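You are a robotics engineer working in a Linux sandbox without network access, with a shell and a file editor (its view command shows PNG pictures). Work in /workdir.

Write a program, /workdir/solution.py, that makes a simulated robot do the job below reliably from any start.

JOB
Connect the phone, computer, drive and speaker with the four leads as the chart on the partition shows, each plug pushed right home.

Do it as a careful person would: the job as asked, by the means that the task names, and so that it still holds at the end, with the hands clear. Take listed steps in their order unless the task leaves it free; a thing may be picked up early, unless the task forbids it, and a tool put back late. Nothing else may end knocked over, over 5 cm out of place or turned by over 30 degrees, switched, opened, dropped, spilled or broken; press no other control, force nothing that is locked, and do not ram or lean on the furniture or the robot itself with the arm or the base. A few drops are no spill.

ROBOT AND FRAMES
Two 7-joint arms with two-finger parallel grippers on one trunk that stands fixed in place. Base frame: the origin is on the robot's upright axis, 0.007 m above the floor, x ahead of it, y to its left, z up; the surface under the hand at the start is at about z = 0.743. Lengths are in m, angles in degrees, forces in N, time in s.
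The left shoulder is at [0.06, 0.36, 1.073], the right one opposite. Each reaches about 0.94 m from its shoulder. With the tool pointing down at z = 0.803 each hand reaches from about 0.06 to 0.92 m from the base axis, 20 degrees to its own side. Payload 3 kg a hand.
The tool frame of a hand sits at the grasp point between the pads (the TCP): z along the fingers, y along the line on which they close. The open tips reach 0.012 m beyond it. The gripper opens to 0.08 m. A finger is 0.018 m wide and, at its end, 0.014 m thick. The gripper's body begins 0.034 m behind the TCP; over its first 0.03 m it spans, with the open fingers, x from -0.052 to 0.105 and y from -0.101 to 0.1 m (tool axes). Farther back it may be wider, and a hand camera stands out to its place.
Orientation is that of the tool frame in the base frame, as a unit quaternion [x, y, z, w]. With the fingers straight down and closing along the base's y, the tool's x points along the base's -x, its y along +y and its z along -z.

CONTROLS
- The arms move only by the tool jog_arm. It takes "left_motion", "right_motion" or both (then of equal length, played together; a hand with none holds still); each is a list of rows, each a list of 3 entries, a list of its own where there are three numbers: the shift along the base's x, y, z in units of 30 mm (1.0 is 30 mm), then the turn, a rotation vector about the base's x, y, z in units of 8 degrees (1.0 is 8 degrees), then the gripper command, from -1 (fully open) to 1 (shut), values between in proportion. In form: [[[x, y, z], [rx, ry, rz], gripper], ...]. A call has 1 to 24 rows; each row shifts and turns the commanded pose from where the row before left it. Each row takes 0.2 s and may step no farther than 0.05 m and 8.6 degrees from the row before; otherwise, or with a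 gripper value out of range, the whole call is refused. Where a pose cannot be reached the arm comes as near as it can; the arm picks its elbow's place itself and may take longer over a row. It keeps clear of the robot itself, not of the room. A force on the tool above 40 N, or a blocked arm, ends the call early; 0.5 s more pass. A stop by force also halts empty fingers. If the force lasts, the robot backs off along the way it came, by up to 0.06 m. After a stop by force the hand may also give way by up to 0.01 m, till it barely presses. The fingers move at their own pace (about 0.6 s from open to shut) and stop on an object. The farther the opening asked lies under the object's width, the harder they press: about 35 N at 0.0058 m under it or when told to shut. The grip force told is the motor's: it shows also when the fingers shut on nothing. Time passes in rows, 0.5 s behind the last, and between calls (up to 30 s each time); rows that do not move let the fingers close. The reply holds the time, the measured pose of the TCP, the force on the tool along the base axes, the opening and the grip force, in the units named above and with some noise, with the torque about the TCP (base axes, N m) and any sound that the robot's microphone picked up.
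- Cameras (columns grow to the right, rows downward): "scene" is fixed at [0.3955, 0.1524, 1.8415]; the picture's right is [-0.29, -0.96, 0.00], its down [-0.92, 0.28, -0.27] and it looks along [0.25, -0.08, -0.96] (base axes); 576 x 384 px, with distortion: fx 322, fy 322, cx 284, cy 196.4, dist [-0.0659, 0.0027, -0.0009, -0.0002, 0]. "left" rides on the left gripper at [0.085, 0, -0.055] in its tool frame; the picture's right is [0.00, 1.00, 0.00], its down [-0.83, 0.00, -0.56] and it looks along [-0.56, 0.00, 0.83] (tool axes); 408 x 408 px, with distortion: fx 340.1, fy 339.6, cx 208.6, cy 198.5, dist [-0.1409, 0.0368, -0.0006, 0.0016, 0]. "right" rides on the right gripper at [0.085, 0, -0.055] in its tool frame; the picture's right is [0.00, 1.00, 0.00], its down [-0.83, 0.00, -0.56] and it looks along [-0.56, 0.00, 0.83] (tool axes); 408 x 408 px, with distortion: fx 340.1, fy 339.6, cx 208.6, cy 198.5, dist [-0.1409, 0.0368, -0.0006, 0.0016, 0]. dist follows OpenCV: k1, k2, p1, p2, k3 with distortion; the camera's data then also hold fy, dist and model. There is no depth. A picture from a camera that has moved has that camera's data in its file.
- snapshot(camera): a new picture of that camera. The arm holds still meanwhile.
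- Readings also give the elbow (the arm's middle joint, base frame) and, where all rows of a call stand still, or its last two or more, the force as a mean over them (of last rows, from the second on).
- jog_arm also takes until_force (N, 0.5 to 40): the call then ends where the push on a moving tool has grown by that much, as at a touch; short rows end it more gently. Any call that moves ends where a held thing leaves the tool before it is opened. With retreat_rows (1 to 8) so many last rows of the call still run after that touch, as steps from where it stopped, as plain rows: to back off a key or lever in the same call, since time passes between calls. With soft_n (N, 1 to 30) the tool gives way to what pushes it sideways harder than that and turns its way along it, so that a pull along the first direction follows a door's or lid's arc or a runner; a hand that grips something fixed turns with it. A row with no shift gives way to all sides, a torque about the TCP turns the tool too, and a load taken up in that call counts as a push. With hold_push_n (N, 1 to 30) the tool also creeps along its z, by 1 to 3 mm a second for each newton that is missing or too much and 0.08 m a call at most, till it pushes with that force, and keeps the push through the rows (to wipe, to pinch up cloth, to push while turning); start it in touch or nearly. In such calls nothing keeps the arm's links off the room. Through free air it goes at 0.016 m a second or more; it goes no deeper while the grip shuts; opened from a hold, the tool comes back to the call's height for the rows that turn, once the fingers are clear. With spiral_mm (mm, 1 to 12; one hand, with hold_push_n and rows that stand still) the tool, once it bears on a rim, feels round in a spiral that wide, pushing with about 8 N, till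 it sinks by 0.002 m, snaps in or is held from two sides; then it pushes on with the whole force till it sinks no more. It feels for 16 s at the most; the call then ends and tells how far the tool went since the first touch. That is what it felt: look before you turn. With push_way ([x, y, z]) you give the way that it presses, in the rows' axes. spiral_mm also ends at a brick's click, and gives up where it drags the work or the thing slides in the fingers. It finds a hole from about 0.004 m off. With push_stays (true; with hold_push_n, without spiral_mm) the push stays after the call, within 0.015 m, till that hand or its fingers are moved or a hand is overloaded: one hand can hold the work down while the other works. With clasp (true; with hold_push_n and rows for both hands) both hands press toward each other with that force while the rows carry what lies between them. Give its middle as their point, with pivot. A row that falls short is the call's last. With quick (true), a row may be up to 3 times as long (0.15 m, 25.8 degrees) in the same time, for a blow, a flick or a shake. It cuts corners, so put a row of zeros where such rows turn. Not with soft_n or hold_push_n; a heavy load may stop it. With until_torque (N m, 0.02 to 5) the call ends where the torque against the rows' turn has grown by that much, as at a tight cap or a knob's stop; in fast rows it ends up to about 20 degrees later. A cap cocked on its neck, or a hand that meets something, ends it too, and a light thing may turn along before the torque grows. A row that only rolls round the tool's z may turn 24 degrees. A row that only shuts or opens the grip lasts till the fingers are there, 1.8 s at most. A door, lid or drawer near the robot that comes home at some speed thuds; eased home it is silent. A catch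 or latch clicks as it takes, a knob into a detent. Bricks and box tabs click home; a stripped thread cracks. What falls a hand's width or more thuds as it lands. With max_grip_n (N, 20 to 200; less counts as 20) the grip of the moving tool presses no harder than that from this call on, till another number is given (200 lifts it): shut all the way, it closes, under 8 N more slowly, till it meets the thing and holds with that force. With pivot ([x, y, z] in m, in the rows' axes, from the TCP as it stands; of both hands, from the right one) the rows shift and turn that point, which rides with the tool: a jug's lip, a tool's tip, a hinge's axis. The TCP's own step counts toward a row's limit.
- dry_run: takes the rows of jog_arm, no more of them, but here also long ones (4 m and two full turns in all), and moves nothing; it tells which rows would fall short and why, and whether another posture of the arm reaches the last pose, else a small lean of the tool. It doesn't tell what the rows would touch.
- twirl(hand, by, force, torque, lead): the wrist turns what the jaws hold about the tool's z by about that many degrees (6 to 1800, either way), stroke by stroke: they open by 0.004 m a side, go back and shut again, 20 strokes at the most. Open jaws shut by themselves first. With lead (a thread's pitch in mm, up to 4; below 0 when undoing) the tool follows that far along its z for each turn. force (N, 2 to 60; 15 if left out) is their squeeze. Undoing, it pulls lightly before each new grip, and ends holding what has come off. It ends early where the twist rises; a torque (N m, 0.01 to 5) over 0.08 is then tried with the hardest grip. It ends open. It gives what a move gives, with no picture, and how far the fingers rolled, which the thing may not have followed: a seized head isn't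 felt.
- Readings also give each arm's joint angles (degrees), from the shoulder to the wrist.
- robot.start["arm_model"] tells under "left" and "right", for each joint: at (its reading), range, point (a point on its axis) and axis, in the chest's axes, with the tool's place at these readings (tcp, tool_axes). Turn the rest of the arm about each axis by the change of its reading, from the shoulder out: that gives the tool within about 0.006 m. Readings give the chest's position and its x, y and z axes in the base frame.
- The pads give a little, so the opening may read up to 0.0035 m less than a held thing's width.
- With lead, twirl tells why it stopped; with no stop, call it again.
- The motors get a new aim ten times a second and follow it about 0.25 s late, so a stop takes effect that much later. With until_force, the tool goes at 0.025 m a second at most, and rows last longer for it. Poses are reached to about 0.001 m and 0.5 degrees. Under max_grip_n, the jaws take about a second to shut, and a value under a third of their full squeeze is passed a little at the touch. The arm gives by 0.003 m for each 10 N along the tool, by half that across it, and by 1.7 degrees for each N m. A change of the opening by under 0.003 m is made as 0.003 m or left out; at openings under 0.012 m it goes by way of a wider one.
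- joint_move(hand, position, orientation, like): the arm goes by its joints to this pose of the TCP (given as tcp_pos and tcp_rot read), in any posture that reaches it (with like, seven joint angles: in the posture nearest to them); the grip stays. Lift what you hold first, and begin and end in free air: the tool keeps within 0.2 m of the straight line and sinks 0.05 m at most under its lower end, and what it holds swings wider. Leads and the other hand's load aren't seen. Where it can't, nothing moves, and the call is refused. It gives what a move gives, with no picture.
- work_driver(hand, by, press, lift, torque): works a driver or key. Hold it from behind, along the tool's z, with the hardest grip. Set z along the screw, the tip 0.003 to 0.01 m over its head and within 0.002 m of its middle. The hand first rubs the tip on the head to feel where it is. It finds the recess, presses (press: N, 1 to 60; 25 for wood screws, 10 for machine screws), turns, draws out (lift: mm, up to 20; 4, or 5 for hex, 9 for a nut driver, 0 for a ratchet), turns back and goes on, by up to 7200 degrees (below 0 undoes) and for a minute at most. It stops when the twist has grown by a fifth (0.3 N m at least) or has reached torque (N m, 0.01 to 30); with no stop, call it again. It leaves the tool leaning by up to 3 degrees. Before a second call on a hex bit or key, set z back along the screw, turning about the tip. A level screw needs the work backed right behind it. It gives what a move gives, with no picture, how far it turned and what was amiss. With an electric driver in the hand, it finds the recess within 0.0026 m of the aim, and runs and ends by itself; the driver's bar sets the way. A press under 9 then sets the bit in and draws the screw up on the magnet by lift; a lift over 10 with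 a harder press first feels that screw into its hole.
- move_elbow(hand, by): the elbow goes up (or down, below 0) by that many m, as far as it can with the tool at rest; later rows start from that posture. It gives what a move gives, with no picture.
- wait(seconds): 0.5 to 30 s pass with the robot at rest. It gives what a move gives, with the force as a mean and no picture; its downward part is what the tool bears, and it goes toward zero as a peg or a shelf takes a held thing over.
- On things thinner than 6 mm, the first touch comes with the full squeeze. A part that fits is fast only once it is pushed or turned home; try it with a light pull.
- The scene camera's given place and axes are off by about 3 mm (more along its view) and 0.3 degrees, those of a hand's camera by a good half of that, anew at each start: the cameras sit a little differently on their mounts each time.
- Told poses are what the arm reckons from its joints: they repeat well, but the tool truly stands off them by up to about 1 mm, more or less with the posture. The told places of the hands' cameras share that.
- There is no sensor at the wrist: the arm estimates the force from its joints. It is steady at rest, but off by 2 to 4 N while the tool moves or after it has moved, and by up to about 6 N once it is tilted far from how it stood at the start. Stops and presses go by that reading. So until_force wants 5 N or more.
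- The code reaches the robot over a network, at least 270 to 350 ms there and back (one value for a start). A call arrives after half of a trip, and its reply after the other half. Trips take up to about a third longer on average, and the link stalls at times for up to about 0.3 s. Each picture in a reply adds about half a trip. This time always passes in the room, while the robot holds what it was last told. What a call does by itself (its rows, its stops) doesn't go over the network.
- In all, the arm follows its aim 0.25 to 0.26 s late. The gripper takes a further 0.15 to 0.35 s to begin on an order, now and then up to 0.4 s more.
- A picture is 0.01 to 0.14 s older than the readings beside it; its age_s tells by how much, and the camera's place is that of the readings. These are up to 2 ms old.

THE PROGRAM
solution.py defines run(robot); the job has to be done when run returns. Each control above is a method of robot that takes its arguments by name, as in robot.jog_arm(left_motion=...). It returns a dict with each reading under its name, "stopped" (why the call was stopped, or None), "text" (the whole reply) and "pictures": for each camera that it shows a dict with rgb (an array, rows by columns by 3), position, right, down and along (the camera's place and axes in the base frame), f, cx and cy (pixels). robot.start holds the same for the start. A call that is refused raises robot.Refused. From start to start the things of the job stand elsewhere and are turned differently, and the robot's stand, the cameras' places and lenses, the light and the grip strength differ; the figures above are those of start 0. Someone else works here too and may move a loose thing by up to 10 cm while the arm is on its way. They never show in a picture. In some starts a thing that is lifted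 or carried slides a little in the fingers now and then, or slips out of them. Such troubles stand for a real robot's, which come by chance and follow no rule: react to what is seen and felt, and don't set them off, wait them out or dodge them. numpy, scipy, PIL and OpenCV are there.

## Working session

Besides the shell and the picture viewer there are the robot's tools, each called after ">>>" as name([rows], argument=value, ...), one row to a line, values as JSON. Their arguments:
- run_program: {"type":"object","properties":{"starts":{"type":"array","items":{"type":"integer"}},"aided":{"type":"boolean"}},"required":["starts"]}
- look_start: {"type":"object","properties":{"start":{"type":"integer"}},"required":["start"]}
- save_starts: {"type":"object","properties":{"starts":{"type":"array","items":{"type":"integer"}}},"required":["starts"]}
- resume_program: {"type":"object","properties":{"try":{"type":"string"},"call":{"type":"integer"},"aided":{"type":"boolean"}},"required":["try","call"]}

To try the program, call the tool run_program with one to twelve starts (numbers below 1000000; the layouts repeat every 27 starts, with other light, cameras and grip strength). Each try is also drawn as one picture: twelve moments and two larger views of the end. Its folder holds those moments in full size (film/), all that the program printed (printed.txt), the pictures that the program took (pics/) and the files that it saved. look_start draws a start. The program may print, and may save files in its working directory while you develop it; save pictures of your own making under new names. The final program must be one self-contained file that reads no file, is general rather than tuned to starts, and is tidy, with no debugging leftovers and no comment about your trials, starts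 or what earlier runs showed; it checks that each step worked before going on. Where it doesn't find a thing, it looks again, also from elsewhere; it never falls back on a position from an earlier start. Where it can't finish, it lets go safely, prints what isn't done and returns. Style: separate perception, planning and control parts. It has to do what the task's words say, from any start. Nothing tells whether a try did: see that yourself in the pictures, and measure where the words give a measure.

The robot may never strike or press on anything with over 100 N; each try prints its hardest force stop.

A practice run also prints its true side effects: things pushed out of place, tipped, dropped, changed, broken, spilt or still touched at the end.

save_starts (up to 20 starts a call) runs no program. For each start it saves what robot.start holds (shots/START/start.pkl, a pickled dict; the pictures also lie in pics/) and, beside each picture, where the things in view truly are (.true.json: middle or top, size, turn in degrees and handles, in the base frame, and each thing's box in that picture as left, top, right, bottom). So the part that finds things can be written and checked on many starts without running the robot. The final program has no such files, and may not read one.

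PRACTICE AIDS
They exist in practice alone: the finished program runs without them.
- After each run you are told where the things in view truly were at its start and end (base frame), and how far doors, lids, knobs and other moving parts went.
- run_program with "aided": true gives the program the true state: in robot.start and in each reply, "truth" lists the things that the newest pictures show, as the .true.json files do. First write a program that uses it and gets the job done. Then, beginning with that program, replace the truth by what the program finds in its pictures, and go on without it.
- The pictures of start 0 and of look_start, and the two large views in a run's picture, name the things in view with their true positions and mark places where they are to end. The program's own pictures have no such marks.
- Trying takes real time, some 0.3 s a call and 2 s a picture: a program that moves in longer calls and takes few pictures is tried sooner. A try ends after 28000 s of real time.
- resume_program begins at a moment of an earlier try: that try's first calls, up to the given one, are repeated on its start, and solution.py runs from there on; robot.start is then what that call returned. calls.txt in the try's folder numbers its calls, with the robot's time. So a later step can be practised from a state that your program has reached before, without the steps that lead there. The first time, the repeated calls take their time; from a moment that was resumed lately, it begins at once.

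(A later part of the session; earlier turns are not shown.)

View /workdir/tmp/m.png

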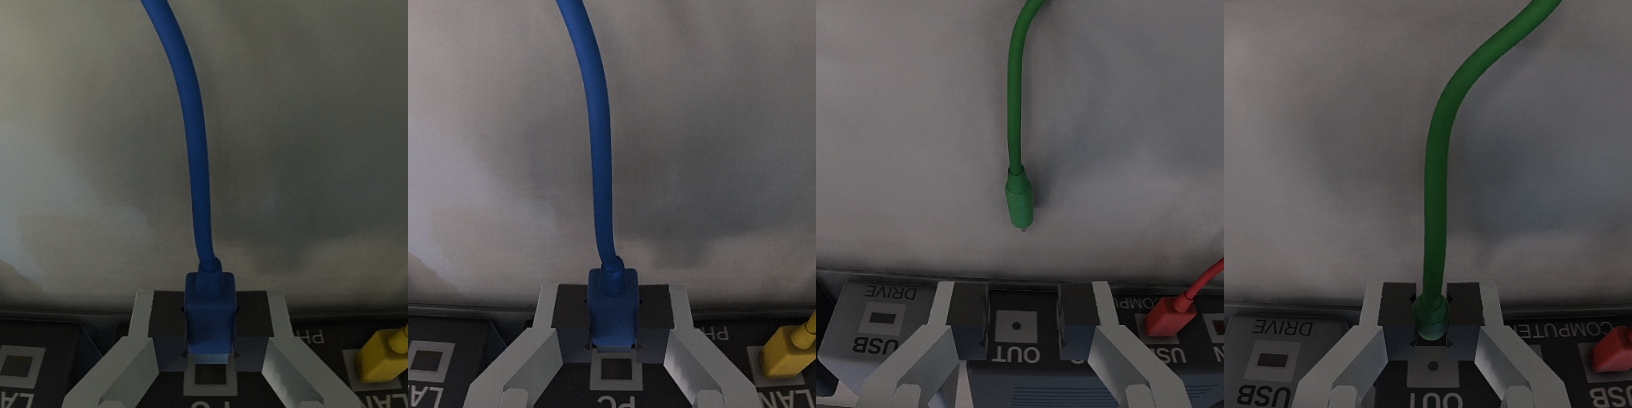

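```bash
cd /workdir && wc -l src/*.py && cat src/a_parts.py src/e_arms.py
```

```text
  218 src/a_parts.py
  294 src/b_camera.py
  250 src/c_leads.py
   68 src/d1_rod.py
  317 src/d2_plan.py
   99 src/e_arms.py
  374 src/f_job.py
 1620 total
"""Connect the desk's devices with the four leads, as the chart on the partition shows.

Lengths are in m and angles in degrees.  Once the row of sockets is found, everything is in the
desk frame: its origin is on the desk under the computer's OUT socket, x points into the sockets,
y along the row to the left and z up.
"""
import re
from contextlib import suppress
from dataclasses import dataclass, field, replace
from functools import cached_property
from itertools import combinations, product

import cv2
import numpy as np
from scipy import ndimage
from scipy.optimize import least_squares, minimize
from scipy.signal import find_peaks
from scipy.spatial.transform import Rotation

# ======================================================================================
# The parts and their geometry
# ======================================================================================


@dataclass(frozen=True)
class Kind:
    """A type of connector."""
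    width: float        # of the plug's body
    height: float
    nose: float         # length of the part that goes into the socket
    boot: float         # radius of the strain relief where it leaves the body
    cable: float        # diameter
    hole: tuple         # half the width and half the height of the socket's opening
    round: bool = False


LAN = Kind(0.014, 0.012, 0.013, 0.0037, 0.0045, (0.0065, 0.0047))
USB = Kind(0.017, 0.010, 0.009, 0.0035, 0.0042, (0.0065, 0.0029))
JACK = Kind(0.010, 0.010, 0.014, 0.0045, 0.0040, (0.0023, 0.0023), round=True)
BODY = 0.028            # length of a plug's body; a plug's place is the middle of its body
BOOT = 0.010
LEAD_LENGTH = 0.385     # from plug to plug
LINE_POINTS = 97
CELL = 0.002            # of the grids on which the desk is searched


@dataclass(frozen=True)
class Socket:
    name: str
    kind: Kind
    y: float


SOCKETS = [             # from left to right, on the desk as on the chart
    Socket("network A", LAN, 0.390), Socket("network B", LAN, 0.354),
    Socket("phone LAN", LAN, 0.276), Socket("phone PC", LAN, 0.206),
    Socket("computer LAN", LAN, 0.120), Socket("computer USB", USB, 0.078),
    Socket("computer MIC", JACK, 0.038), Socket("computer OUT", JACK, 0.0),
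    Socket("drive USB", USB, -0.072), Socket("speaker IN", JACK, -0.158)]
SOCKET_HEIGHT = 0.027
BEZEL = (0.011, 0.009)  # half the width and half the height of the light frame round a socket

FIXTURES = np.array([   # boxes that stand on the desk: x from, x to, y from, y to, top
    [0.000, 0.060, 0.336, 0.408, 0.052],        # network outlet
    [0.000, 0.125, 0.162, 0.320, 0.057],        # phone
    [0.004, 0.140, 0.170, 0.222, 0.083],        # its handset
    [0.000, 0.130, -0.196, 0.143, 0.052],       # computer, drive and speaker
    [-1.000, 1.000, 0.535, 1.000, 1.000],       # the wall on the left
    [-0.140, 1.000, -1.000, -0.365, 0.130]])    # the printer

DESK_HEIGHT = 0.75      # roughly, in the base frame
CHART_X = 0.36          # the partition
MOST_STEPS = 40
DESK = (-0.46, 0.0, -0.36, 0.468)               # the free part of the desk: x from, x to, y from, y to

HUES = {"red": 0, "yellow": 48, "green": 133, "blue": -140}

_TILT = np.arctan2(0.085, 0.125)
CAMERA_PLACE = np.array([0.085, 0.0, -0.055])   # a hand camera and its axes in the tool frame
CAMERA_AXES = np.array([[0, 1, 0], [-np.cos(_TILT), 0, -np.sin(_TILT)], [-np.sin(_TILT), 0, np.cos(_TILT)]])
FULL_OPENING = 0.08
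TIP = 0.012             # reach of the fingers beyond the TCP
FINGER_HALF_WIDTH = 0.009
FINGER_THICKNESS = 0.014
PAD_GIVE = 0.0009       # the opening reads so much less than a held thing's width
ARM_GIVE = 0.00028      # in m for each N
POINTING_DOWN = np.diag([-1.0, 1.0, -1.0])


def turn(axis, angle):
    return Rotation.from_euler(axis, angle, degrees=True).as_matrix()


def axes_of(angles):
    """Axes from a yaw, a sideways roll (left side up) and a backward lean (front up)."""
    return turn("ZXY", np.asarray(angles, float) * [1, 1, -1])


def angles_of(axes):
    return Rotation.from_matrix(axes).as_euler("ZXY", degrees=True) * [1, 1, -1]


def tool_axes(angles):
    return axes_of(angles) @ POINTING_DOWN


def tool_angles(axes):
    return angles_of(axes @ POINTING_DOWN)


def wrap(angle):
    return (angle + 180) % 360 - 180


def direction(heading):
    return np.stack([np.cos(np.radians(heading)), np.sin(np.radians(heading))], -1)


def heading_of(vector):
    return np.degrees(np.arctan2(vector[..., 1], vector[..., 0]))


def norm(vectors):
    return np.linalg.norm(vectors, axis=-1)


def ramp(value, zero_at, one_at):
    return np.clip((value - zero_at) / (one_at - zero_at), 0, 1)


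def length_of(line):
    return norm(np.diff(line, axis=0)).sum()


def resample(line, count):
    """So many evenly spaced points along a polyline."""
    along = np.r_[0, np.cumsum(norm(np.diff(line, axis=0)))]
    return np.stack([np.interp(np.linspace(0, along[-1], count), along, c) for c in line.T], -1)


def box_corners(box):
    return np.array(list(product(box[0:2], box[2:4], (0, box[4]))))


@dataclass(frozen=True)
class Frame:
    """An upright frame, given in the base frame."""
    origin: tuple = (0.0, 0.0, 0.0)
    yaw: float = 0.0

    @property
    def axes(self):
        return turn("z", self.yaw)

    def from_base(self, points):
        return (np.asarray(points) - self.origin) @ self.axes

    def to_base(self, points):
        return np.asarray(points) @ self.axes.T + self.origin



SIDES = {"left": 1, "right": -1}
ORIGIN = np.zeros(6)


def moved(pose, by):
    """A pose is a TCP's place and its tool's yaw, roll and lean."""
    return pose + np.r_[by, 0, 0, 0]


def carried(pose, start, end):
    """Where a pose goes that rides along with another from start to end."""
    change = axes_of(end[3:]) @ axes_of(start[3:]).T
    return np.r_[end[:3] + change @ (pose[:3] - start[:3]), angles_of(change @ axes_of(pose[3:]))]


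def crossings(first, second):
    """Which segments of two polylines cross, seen from above."""
    def straddled(line, points):
        along, to = np.diff(line, axis=-2)[..., None, :], points[..., None, :, :] - line[..., :-1, None, :]
        return np.diff(along[..., 0] * to[..., 1] > along[..., 1] * to[..., 0])

    return straddled(first, second) & straddled(second, first).swapaxes(-1, -2)


def wrist_yaw(side, shoulder, place, yaw):
    """That yaw, give or take a full turn, as the wrist of that arm comes to it."""
    middle = heading_of(place - shoulder) - 45 * SIDES[side]
    return middle + wrap(yaw - middle)


def looking_at(target, distance, yaw, lean):
    """The pose from which the hand's camera has the target in the middle of its picture."""
    axes = tool_axes((yaw, 0, lean))
    return np.r_[target - axes @ (CAMERA_PLACE + distance * CAMERA_AXES[2]), yaw, 0, lean]


@dataclass(eq=False)
class Plug:
    colour: str
    kind: Kind
    pose: np.ndarray            # the middle of its body, and its yaw, roll and lean; its x is its nose
    socket: Socket = None       # the one that it sits in

    def points(self, local):
        return self.pose[:3] + np.asarray(local) @ axes_of(self.pose[3:]).T

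    @classmethod
    def seated(cls, colour, socket):
        return cls(colour, socket.kind, np.array([-BODY / 2, socket.y, SOCKET_HEIGHT, 0, 0, 0]), socket)


@dataclass(eq=False)
class Lead:
    plugs: list
    line: np.ndarray            # evenly spaced points from the first plug to the second
    under: set = field(default_factory=set)     # the colours of the leads that lie on it


# ======================================================================================
# Control
# ======================================================================================


PROBES = 0.0018 * np.array([(0, 0), (0, 1), (0, -1), (1, 0), (-1, 0), (0, 2), (0, -2), (0, 3), (0, -3)])   # sideways, up
PUSHES = (13, 17, 20, 23, 25, 27, 29, 30, 31, 32, 32, 32)     # in N


class Setback(Exception):
    """A step did not work out."""


class Arms:
    """Both arms, moved and read in a chosen frame."""

    def __init__(self, robot):
        self.robot, self.reply, self.frame = robot, robot.start, Frame()
        self.grips = {side: -1.0 for side in SIDES}
        self.sounds = set()
        self.mounts = {side: find_mount(robot.start["pictures"][side], self.opening(side)) for side in SIDES}

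    def opening(self, side):
        return self.reply[f"{side}_grip_width"]

    def holds(self, side):
        return self.grips[side] == 1 and self.opening(side) > 0.0015

    def force(self, side):
        return np.array(self.reply[f"{side}_contact_force"]) @ self.frame.axes

    def shoulder(self, side):
        start = self.robot.start
        return self.frame.from_base(np.add(start["chest position"], start["arm_model"][side]["point"][0]))

    def pose(self, side):
        place = self.frame.from_base(self.reply[f"{side}_tcp_pos"])
        angles = tool_angles(self.frame.axes.T @ Rotation.from_quat(self.reply[f"{side}_tcp_rot"]).as_matrix())
        angles[0] = wrist_yaw(side, self.shoulder(side), place, angles[0])
        return np.r_[place, angles]

    def view(self, side, picture):
        return View(picture, self.frame, self.mounts[side], self.opening(side))

    def look(self, side):
        return self.view(side, self.robot.snapshot(camera=side)["pictures"][side])

    def rows(self, side, path, step):
        poses = [self.pose(side)]
        for target in np.atleast_2d(path):
            change = target - poses[-1]
            count = int(max(norm(change[:3]) / step, norm(change[3:]) / 7)) + 1
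            poses += list(np.linspace(poses[-1], target, count + 1)[1:])
        poses = np.array(poses)
        turned = Rotation.from_matrix(self.frame.axes @ tool_axes(poses[:, 3:]))
        shifts = np.diff(poses[:, :3], axis=0) @ self.frame.axes.T / 0.03
        turns = (turned[1:] * turned[:-1].inv()).as_rotvec(degrees=True) / 8
        return [[shift, rotation, self.grips[side]] for shift, rotation in zip(shifts.tolist(), turns.tolist())]

    def call(self, control, **arguments):
        """False if the call was stopped."""
        try:
            self.reply = control(**arguments)
        except self.robot.Refused as refusal:
            raise Setback(f"a move was refused ({refusal})") from None
        self.sounds.update(re.findall(r"\w+", str(self.reply.get("heard", ""))))
        return not self.reply["stopped"]

    def jog(self, side, rows, **options):
        return all(self.call(self.robot.jog_arm, **{f"{side}_motion": rows[first:first + 24]}, **options)
                   for first in range(0, len(rows), 24))

    def move(self, side, path, step=0.045, **options):
        return self.jog(side, self.rows(side, path, step), **options)

    def shift(self, side, by, step=0.045, **options):
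        return self.move(side, moved(self.pose(side), by), step, **options)

    def ask_opening(self, side, opening):
        """The opening that the fingers go to with the next move."""
        self.grips[side] = float(np.clip(1 - 2 * opening / FULL_OPENING, -1, 1))

    def grip(self, side, opening):
        self.ask_opening(side, opening)
        self.jog(side, [[[0, 0, 0], [0, 0, 0], self.grips[side]]])
        return self.opening(side)

    def tuck_elbow(self, side):
        """Undo the sideways drift of an elbow; the left one is kept well away from the wall."""
        angles = np.array(self.reply[f"{side}_joint angles"])
        drift = (angles[2] - angles[0]) / 2 + (10 if side == "left" else 0)
        if abs(drift) > 10:
            with suppress(Setback):
                self.call(self.robot.joint_move, hand=side, position=list(self.reply[f"{side}_tcp_pos"]),
                          orientation=list(self.reply[f"{side}_tcp_rot"]),
                          like=(angles + [drift, 0, -drift, 0, 0, 0, 0]).tolist())
            note("tuck", was=str(angles), now=str(self.reply[f"{side}_joint angles"]))
```

```bash
cd /workdir && cat src/f_job.py
```

```text
class Job:
    def __init__(self, robot):
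        self.arms = Arms(robot)
        self.wiring = {}        # for each lead's colour, its two sockets
        self.home = set()       # the sockets whose plugs were felt to go home
        self.history = []       # the steps taken, and whether they worked
        self.cartridges = np.zeros((0, 5))

    # ---- moving ----------------------------------------------------------------------

    def rest(self, side):
        pose = np.r_[self.arms.shoulder(side) + [0.29, -0.02 * SIDES[side], 0.11], 0, 0, 0]
        if norm(self.arms.pose(side)[:3] - pose[:3]) > 0.01:
            self.arms.move(side, pose)

    def travel(self, side, pose):
        """Take a hand to a pose in free air, with the other one out of its way."""
        self.rest("left" if side == "right" else "right")
        self.arms.move(side, [np.r_[pose[:2], max(pose[2], 0.18), pose[3:]], pose])

    def ease(self, side, path, step=0.012):
        """Move slowly, giving up at a touch or where the hand doesn't get there."""
        if not self.arms.move(side, path, step, until_force=10):
            raise Setback("the hand met something or lost its hold")
        miss = self.arms.pose(side) - np.atleast_2d(path)[-1]
        if norm(miss[:3]) > 0.006 or norm(miss[3:]) > 5:
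            raise Setback("the arm didn't reach")

    # ---- looking ---------------------------------------------------------------------

    def look_from(self, poses):
        """Pictures from both hands; the one that stands farther to the other's side moves first."""
        arms = self.arms
        for side in sorted(poses, key=lambda side: SIDES[side] * (arms.pose(side) - poses[side])[1]):
            arms.ask_opening(side, FULL_OPENING)
            arms.move(side, poses[side])
            arms.tuck_elbow(side)
        return [arms.look(side) for side in poses]

    def find_desk(self):
        arms = self.arms
        views = [arms.view(side, arms.robot.start["pictures"][side]) for side in SIDES]
        for ahead, aside in ((0.72, 0.1), (0.64, 0.0), (0.80, 0.2), (0.72, -0.1), (0.72, 0.25)):
            frame = find_row(views, DESK_HEIGHT)
            if frame:
                arms.frame = frame
                frame = refine_row(self.look_from({side: looking_at((0, y, SOCKET_HEIGHT), 0.24, 0, 8)
                                                   for side, y in zip(SIDES, (0.29, -0.04))}), frame)
            arms.frame = frame or Frame()
            if frame:
                return
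            views = self.look_from({side: looking_at((ahead, aside + 0.17 * sign, DESK_HEIGHT), 0.38, 0, 0)
                                    for side, sign in SIDES.items()})
        raise Setback("the sockets weren't found")

    def study_chart(self):
        for (distance, y), side in product(((0.55, -0.02), (0.50, 0.03), (0.62, -0.07)), ("right", "left")):
            target = np.array([CHART_X, y, 0.15])
            self.travel(side, looking_at(target, distance, heading_of(target - self.arms.shoulder(side)), 38))
            self.wiring = read_chart(self.arms.look(side)) or {}
            if self.wiring:
                return
        raise Setback("the chart couldn't be read")

    def hiding(self):
        return [box_corners(box) for box in self.cartridges[:1]]

    def survey(self, aside):
        """The leads as they lie now; one that isn't made out is looked for from other places."""
        leads, views = {}, []
        for x, y, distance, lean, last in ((-0.11, 0.10, 0.47, -15, False), (-0.16, 0.04, 0.45, -32, False),
                                           (-0.15, 0.17, 0.42, -5, True)):
            views += self.look_from({side: looking_at((x, y + aside + 0.18 * sign, 0), distance, 0, lean)
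                                     for side, sign in SIDES.items()})
            cartridges = find_cartridges(views[1:] + views[:1])
            if len(cartridges):
                self.cartridges = cartridges
            for colour, sockets in self.wiring.items():
                if colour in leads:
                    continue
                seated = [seated_plug(views, colour, socket) or last and socket in self.home and Plug.seated(colour, socket)
                          for socket in sockets]
                lead = find_lead(views, colour, sockets[0].kind, list(filter(None, seated)), self.hiding(), last)
                if lead:
                    leads[colour] = lead
                    self.home -= set(sockets) - {plug.socket for plug in lead.plugs}
            note("survey", views=views, leads=leads)
            if len(leads) == len(self.wiring):
                break
        mark_layers(views[:2], leads)
        return leads

    def inspect(self):
        """Look closely at all plugs; one that stands out of its socket no longer counts as home."""
        plugs = sorted(((colour, socket) for colour, sockets in self.wiring.items() for socket in sockets),
                       key=lambda plug: -plug[1].y)
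        while plugs:
            group = [(colour, socket) for colour, socket in plugs if socket.y > plugs[0][1].y - 0.16]
            target = np.array([-0.01, np.mean([socket.y for _, socket in group]), SOCKET_HEIGHT])
            side = min(SIDES, key=lambda side: norm(self.arms.shoulder(side) - target))
            self.travel(side, looking_at(target, 0.22, 0, -12))
            view = self.arms.look(side)
            for colour, socket in group:
                plug = seated_plug([view], colour, socket)
                note("inspect", name=socket.name, out=plug.pose[0] + BODY / 2 if plug else "None", views=[view])
                if not plug or plug.pose[0] < -BODY / 2 - 0.0025:
                    self.home.discard(socket)
            plugs = plugs[len(group):]

    # ---- taking hold and letting go --------------------------------------------------

    def close_on(self, side, widths):
        if np.abs(self.arms.grip(side, 0) + PAD_GIVE - np.array(widths)).min() > 0.0016:
            raise Setback("the fingers didn't get a proper hold")

    def grip_at(self, side, pose, widths, boxes):
        """Feel down to the pose, or to the desk under it, and take hold of a thing of one of those widths."""
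        arms = self.arms
        if clearance(pose[None], arms.opening(side), boxes)[0] < -0.002:
            raise Setback("there is no room for the hand")
        self.ease(side, np.r_[pose[:2], max(arms.pose(side)[2] - 0.01, pose[2] + 0.02), pose[3:]])
        if arms.move(side, moved(pose, (0, 0, 0.007)), 0.006, until_force=8):
            arms.move(side, moved(pose, (0, 0, -0.004)), 0.0015, until_force=6)
        note("down", side=side, pose=pose)
        if arms.pose(side)[2] > pose[2] + 0.006:
            raise Setback("the fingers didn't get down")
        arms.shift(side, (0, 0, 0.0004))
        self.close_on(side, widths)

    def take_plug(self, step, boxes):
        """Look closely at a plug and grip it; gives its pose against the hand's."""
        arms, grasp, side, kind = self.arms, step.grasp, step.grasp.side, step.plug.kind

        def find(view):
            found = [(overlap, plug) for overlap, plug in find_plugs(view, step.colour, kind, step.plug.pose, self.hiding())
                     if abs(wrap(plug.pose[3] - step.plug.pose[3])) < 25]
            return max(found, key=lambda sighting: sighting[0])[1] if found else None

        def grasp_pose(plug):
            x, y, z, yaw = plug.pose[:4]
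            pose = carried(grasp.pose, step.plug.pose, np.r_[x, y, max(z - 0.004, kind.height / 2), yaw, 0, 0])
            pose[3] = grasp.pose[3] + wrap(pose[3] - grasp.pose[3])
            return pose

        views = [arms.look(side)]
        plug = find(views[0])
        self.ease(side, moved(grasp_pose(plug or step.plug), (0, 0, 0.05)))
        views.append(arms.look(side))
        plug = find(views[1]) or plug
        if not plug:
            raise Setback("the plug is no longer there")
        plug = locate_plug(views[::-1], plug, self.hiding())
        note("located", side=side, plug=plug, views=views)
        self.grip_at(side, grasp_pose(plug), (kind.width, kind.height), boxes)
        if step.socket and not kind.round and arms.opening(side) < (kind.width + kind.height) / 2 - PAD_GIVE:
            raise Setback("the plug lies on its side")
        return carried(plug.pose, arms.pose(side), ORIGIN) * [1, 0, 1, 0, 0.7 * (kind is USB), 1]

    def take_cable(self, step, boxes):
        side, pose = step.grasp.side, step.grasp.pose
        self.ease(side, moved(pose, (0, 0, 0.05)))
        tip = pose[:3] + TIP * tool_axes(pose[3:])[:, 2]
        offset = locate_cable(self.arms.look(side), step.colour, tip, pose[3])
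        if offset is None:
            raise Setback("the cable is no longer there")
        self.grip_at(side, moved(pose, offset), [self.wiring[step.colour][0].kind.cable], boxes)

    def carry(self, side, colour, target, planner):
        arms = self.arms
        start, width = arms.pose(side), arms.opening(side)
        height = planner.carry_height(colour, start, target, width)
        self.ease(side, [np.r_[pose[:2], height, pose[3:]] for pose in (start, target)])
        if arms.opening(side) < width - 0.0015:
            raise Setback("the lead slipped from the fingers")

    def let_go(self, side):
        arms = self.arms
        if norm(arms.force(side)) > 8:
            arms.shift(side, ARM_GIVE * arms.force(side), 0.004)
        if arms.grips[side] == 1:
            arms.grip(side, max(arms.opening(side) + 0.010, 0.016))
        start = arms.pose(side)
        arms.move(side, [moved(start, (0, 0, rise)) for rise in (0.005, 0.012, 0.02, 0.03, max(0.15 - start[2], 0.04))])

    def lay_down(self, side, boxes):
        """Lower what the hand holds as far as there is room, and leave it there."""
        arms = self.arms
        if arms.holds(side):
            pose = arms.pose(side)
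            while pose[2] > TIP + 0.004 and clearance(pose[None], arms.opening(side) + 0.012, boxes)[0] > 0.003:
                pose[2] -= 0.001
            arms.move(side, pose, 0.004, until_force=6)
        self.let_go(side)

    # ---- plugging in -----------------------------------------------------------------

    def aim(self, step, hold):
        """The hand's pose at which the held plug's nose is at its socket, by a picture that shows both."""
        side, socket = step.grasp.side, step.socket
        view, hand = self.arms.look(side), self.arms.pose(side)
        held, overlap = fit_plug([view], replace(step.plug, pose=carried(hold, ORIGIN, hand)), (0.002, 0.001, 0.002, 0, 5, 6))
        seen = carried(held.pose, hand, ORIGIN)
        note("hold", side=side, hold=hold, seen=seen, overlap=overlap, plug=replace(step.plug, pose=carried(hold, ORIGIN, hand)), views=[view])
        if overlap > 0.7:
            if np.any(np.abs(seen - hold)[[0, 2, 5]] > (0.007, 0.0045, 8)):
                raise Setback("the plug has slid in the fingers")
            if not socket.kind.round:
                hold = np.r_[hold[:4], np.clip(seen[4], *sorted((0, -step.grasp.pose[4]))), hold[5]]
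        place, match = locate_socket(view, socket, 0.004, view.fingers | view.covered_by([held.points(plug_hull(socket.kind))]))
        note("socket", off=place - [0, socket.y, SOCKET_HEIGHT], match=match)
        aside = place[1] - socket.y
        # The plug sits midway between the fingers, so where it seems to be shows the camera's squint.
        squint = seen[1] * norm(place - view.place) / norm(held.pose[:3] - view.place) if overlap > 0.6 else aside / 2
        return moved(hand_at_mouth(socket, hold), (0, (aside - squint) * (match > 0.6), 0))

    def enter(self, side, kind, mouth):
        """Feel for the socket's opening round the hand's pose at which the nose should be at it."""
        arms, enough = self.arms, kind.nose - 0.007
        for y, z in PROBES:
            for x in (-0.008, -0.006):
                arms.move(side, moved(mouth, (x, y, z)), 0.006, until_force=10)
            arms.shift(side, (0.006 + kind.nose + 0.003, 0, 0), 0.0015, until_force=11)
            depth = arms.pose(side)[0] - mouth[0]
            note("probe", side=side, depth=depth, y=y, z=z, at=(arms.pose(side) - mouth)[1:3])
            if arms.opening(side) < kind.width - 0.003:
                raise Setback("the plug slipped from the fingers")
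            if depth > enough:
                return depth
            enough = min(enough, max(depth, -0.003) + kind.nose - 0.0055)
            arms.shift(side, (-0.008 - max(depth, 0), 0, 0), 0.004)
        raise Setback("the plug didn't go in")

    def push_straight(self, side, farthest):
        """Push harder and harder, giving way to side forces, till a snap is heard or the hand is at that x."""
        arms = self.arms
        # An arm gives least along the line from its shoulder, so a straight push has to be asked for askew.
        way = np.array([1, arms.shoulder(side)[1] - arms.pose(side)[1], 0.15])
        for index, force in enumerate(PUSHES):
            if "snap" in arms.sounds or arms.pose(side)[0] > farthest:
                break
            felt = arms.force(side)
            ahead = min((force + felt[0]) * 1.6 * ARM_GIVE, 0.002 if index else 0.006)
            rocking = direction(135 * index) * 2.5 * (force > 27)
            moving = arms.shift(side, ahead * way + np.r_[0, felt[1:] + rocking] * ARM_GIVE, 0.002)
            note("push", side=side, short=farthest - arms.pose(side)[0])
            if not moving:
                break
        arms.shift(side, min(arms.force(side)[0] + 3, 0) * 1.3 * ARM_GIVE * way, 0.004)
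        note("eased", side=side)
        return "snap" in arms.sounds

    def regrip(self, side, kind, pose):
        self.arms.grip(side, kind.width + 0.007)
        self.ease(side, pose, 0.004)
        self.arms.grip(side, 0)

    def seat(self, side, socket, way):
        """Push a plug that has entered its socket the rest of the way; if need be, from behind by its boot."""
        start = self.arms.pose(side)
        if not self.push_straight(side, start[0] + way + 0.002):
            behind = np.r_[start[0] - BODY / 2 - FINGER_HALF_WIDTH, start[1], SOCKET_HEIGHT + 0.005, 0, 0, LEAN]
            self.regrip(side, socket.kind, behind)
            if not self.push_straight(side, start[0]):
                self.regrip(side, socket.kind, np.r_[start[0] + way / 2, behind[1:]])
                raise Setback("the plug didn't go home")
        self.home.add(socket)
        self.let_go(side)

    def withdraw(self, side, colour, planner):
        """Take a held plug back from the sockets to where it can be laid down and taken anew."""
        arms = self.arms
        if arms.holds(side):
            with suppress(Setback):
                arms.move(side, np.r_[-0.05, arms.pose(side)[1:]], 0.003, until_force=30)
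                self.carry(side, colour, planner.spare_place(colour, side, arms.pose(side)), planner)

    def plug_in(self, step, hold, planner):
        side, socket = step.grasp.side, step.socket
        facing = moved(hand_at_mouth(socket, hold), (-STAND_OFF, 0, 0))
        self.carry(side, step.colour, facing, planner)
        try:
            self.ease(side, facing)
            self.arms.sounds.clear()
            self.seat(side, socket, socket.kind.nose - self.enter(side, socket.kind, self.aim(step, hold)))
        except Setback:
            self.withdraw(side, step.colour, planner)
            raise

    def reseat(self, plug, planner):
        """Push home a plug that sits part of the way in its socket, or else take it out."""
        arms, side = self.arms, planner.sides_for(plug.socket)[0]
        pose = plug.pose + [-0.003, 0, 0.007, 0, 0, LEAN]
        arms.ask_opening(side, plug.kind.width + 0.010)
        self.travel(side, np.r_[pose[:2], 0.10, pose[3:]])
        self.ease(side, pose)
        self.close_on(side, [plug.kind.width])
        try:
            arms.sounds.clear()
            self.seat(side, plug.socket, -BODY / 2 - plug.pose[0] + 0.001)
        except Setback:
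            self.withdraw(side, plug.colour, planner)
            raise

    # ---- the whole job ---------------------------------------------------------------

    def take_step(self, step, planner):
        side, pose = step.grasp.side, step.grasp.pose
        self.arms.ask_opening(side, step.grasp.opening)
        self.travel(side, np.r_[pose[:2], 0.13, pose[3], 0, -8])
        hold = self.take_plug(step, planner.boxes) if step.plug else self.take_cable(step, planner.boxes)
        if step.socket:
            self.plug_in(step, hold, planner)
        else:
            self.carry(side, step.colour, step.target, planner)
            self.lay_down(side, planner.boxes)

    def attempt(self, action, subject, planner):
        """Whether an action worked; if it didn't, the hand has let go and come up again."""
        try:
            action(subject, planner)
            return True
        except Setback as setback:
            print(f"{subject.colour} lead: {setback}; looking again")
            side = min(SIDES, key=lambda side: self.arms.pose(side)[2])
            note("setback", side=side)
            self.lay_down(side, planner.boxes)
            return False

    def open_ends(self):
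        return [(colour, socket) for colour, sockets in self.wiring.items() for socket in sockets if socket not in self.home]

    def connect_all(self):
        reseated, stances = [], [0.0, -0.09, -0.04]
        for _ in range(MOST_STEPS):
            if not self.open_ends():
                self.inspect()
            if not self.open_ends():
                return
            leads = self.survey(stances[0])
            planner = Planner(leads, self.wiring, self.cartridges, {side: self.arms.shoulder(side) for side in SIDES},
                              self.history)
            unsure = [plug for lead in leads.values() for plug in lead.plugs
                      if plug.socket and plug.socket not in self.home and reseated.count(plug.socket) < 3]
            if unsure:
                note("press", name=unsure[0].socket.name)
                reseated.append(unsure[0].socket)
                self.attempt(self.reseat, unsure[0], planner)
                continue
            step = planner.next_step()
            note("plan", planner=planner, step=step)
            if step:
                self.history.append((step, self.attempt(self.take_step, step, planner)))
            elif len(stances) > 1:
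                stances.pop(0)
            else:
                raise Setback("no way was found to get at the rest")


def run(robot):
    job = Job(robot)
    note("job", job=job)
    try:
        job.find_desk()
        job.study_chart()
        job.connect_all()
    except Setback as setback:
        print(f"Stopped: {setback}")
    for side in sorted(SIDES, key=lambda side: job.arms.pose(side)[2]):
        with suppress(Setback):
            job.rest(side)
    for colour, socket in job.open_ends():
        print(f"Not done: the {colour} lead isn't home in {socket.name}")
```

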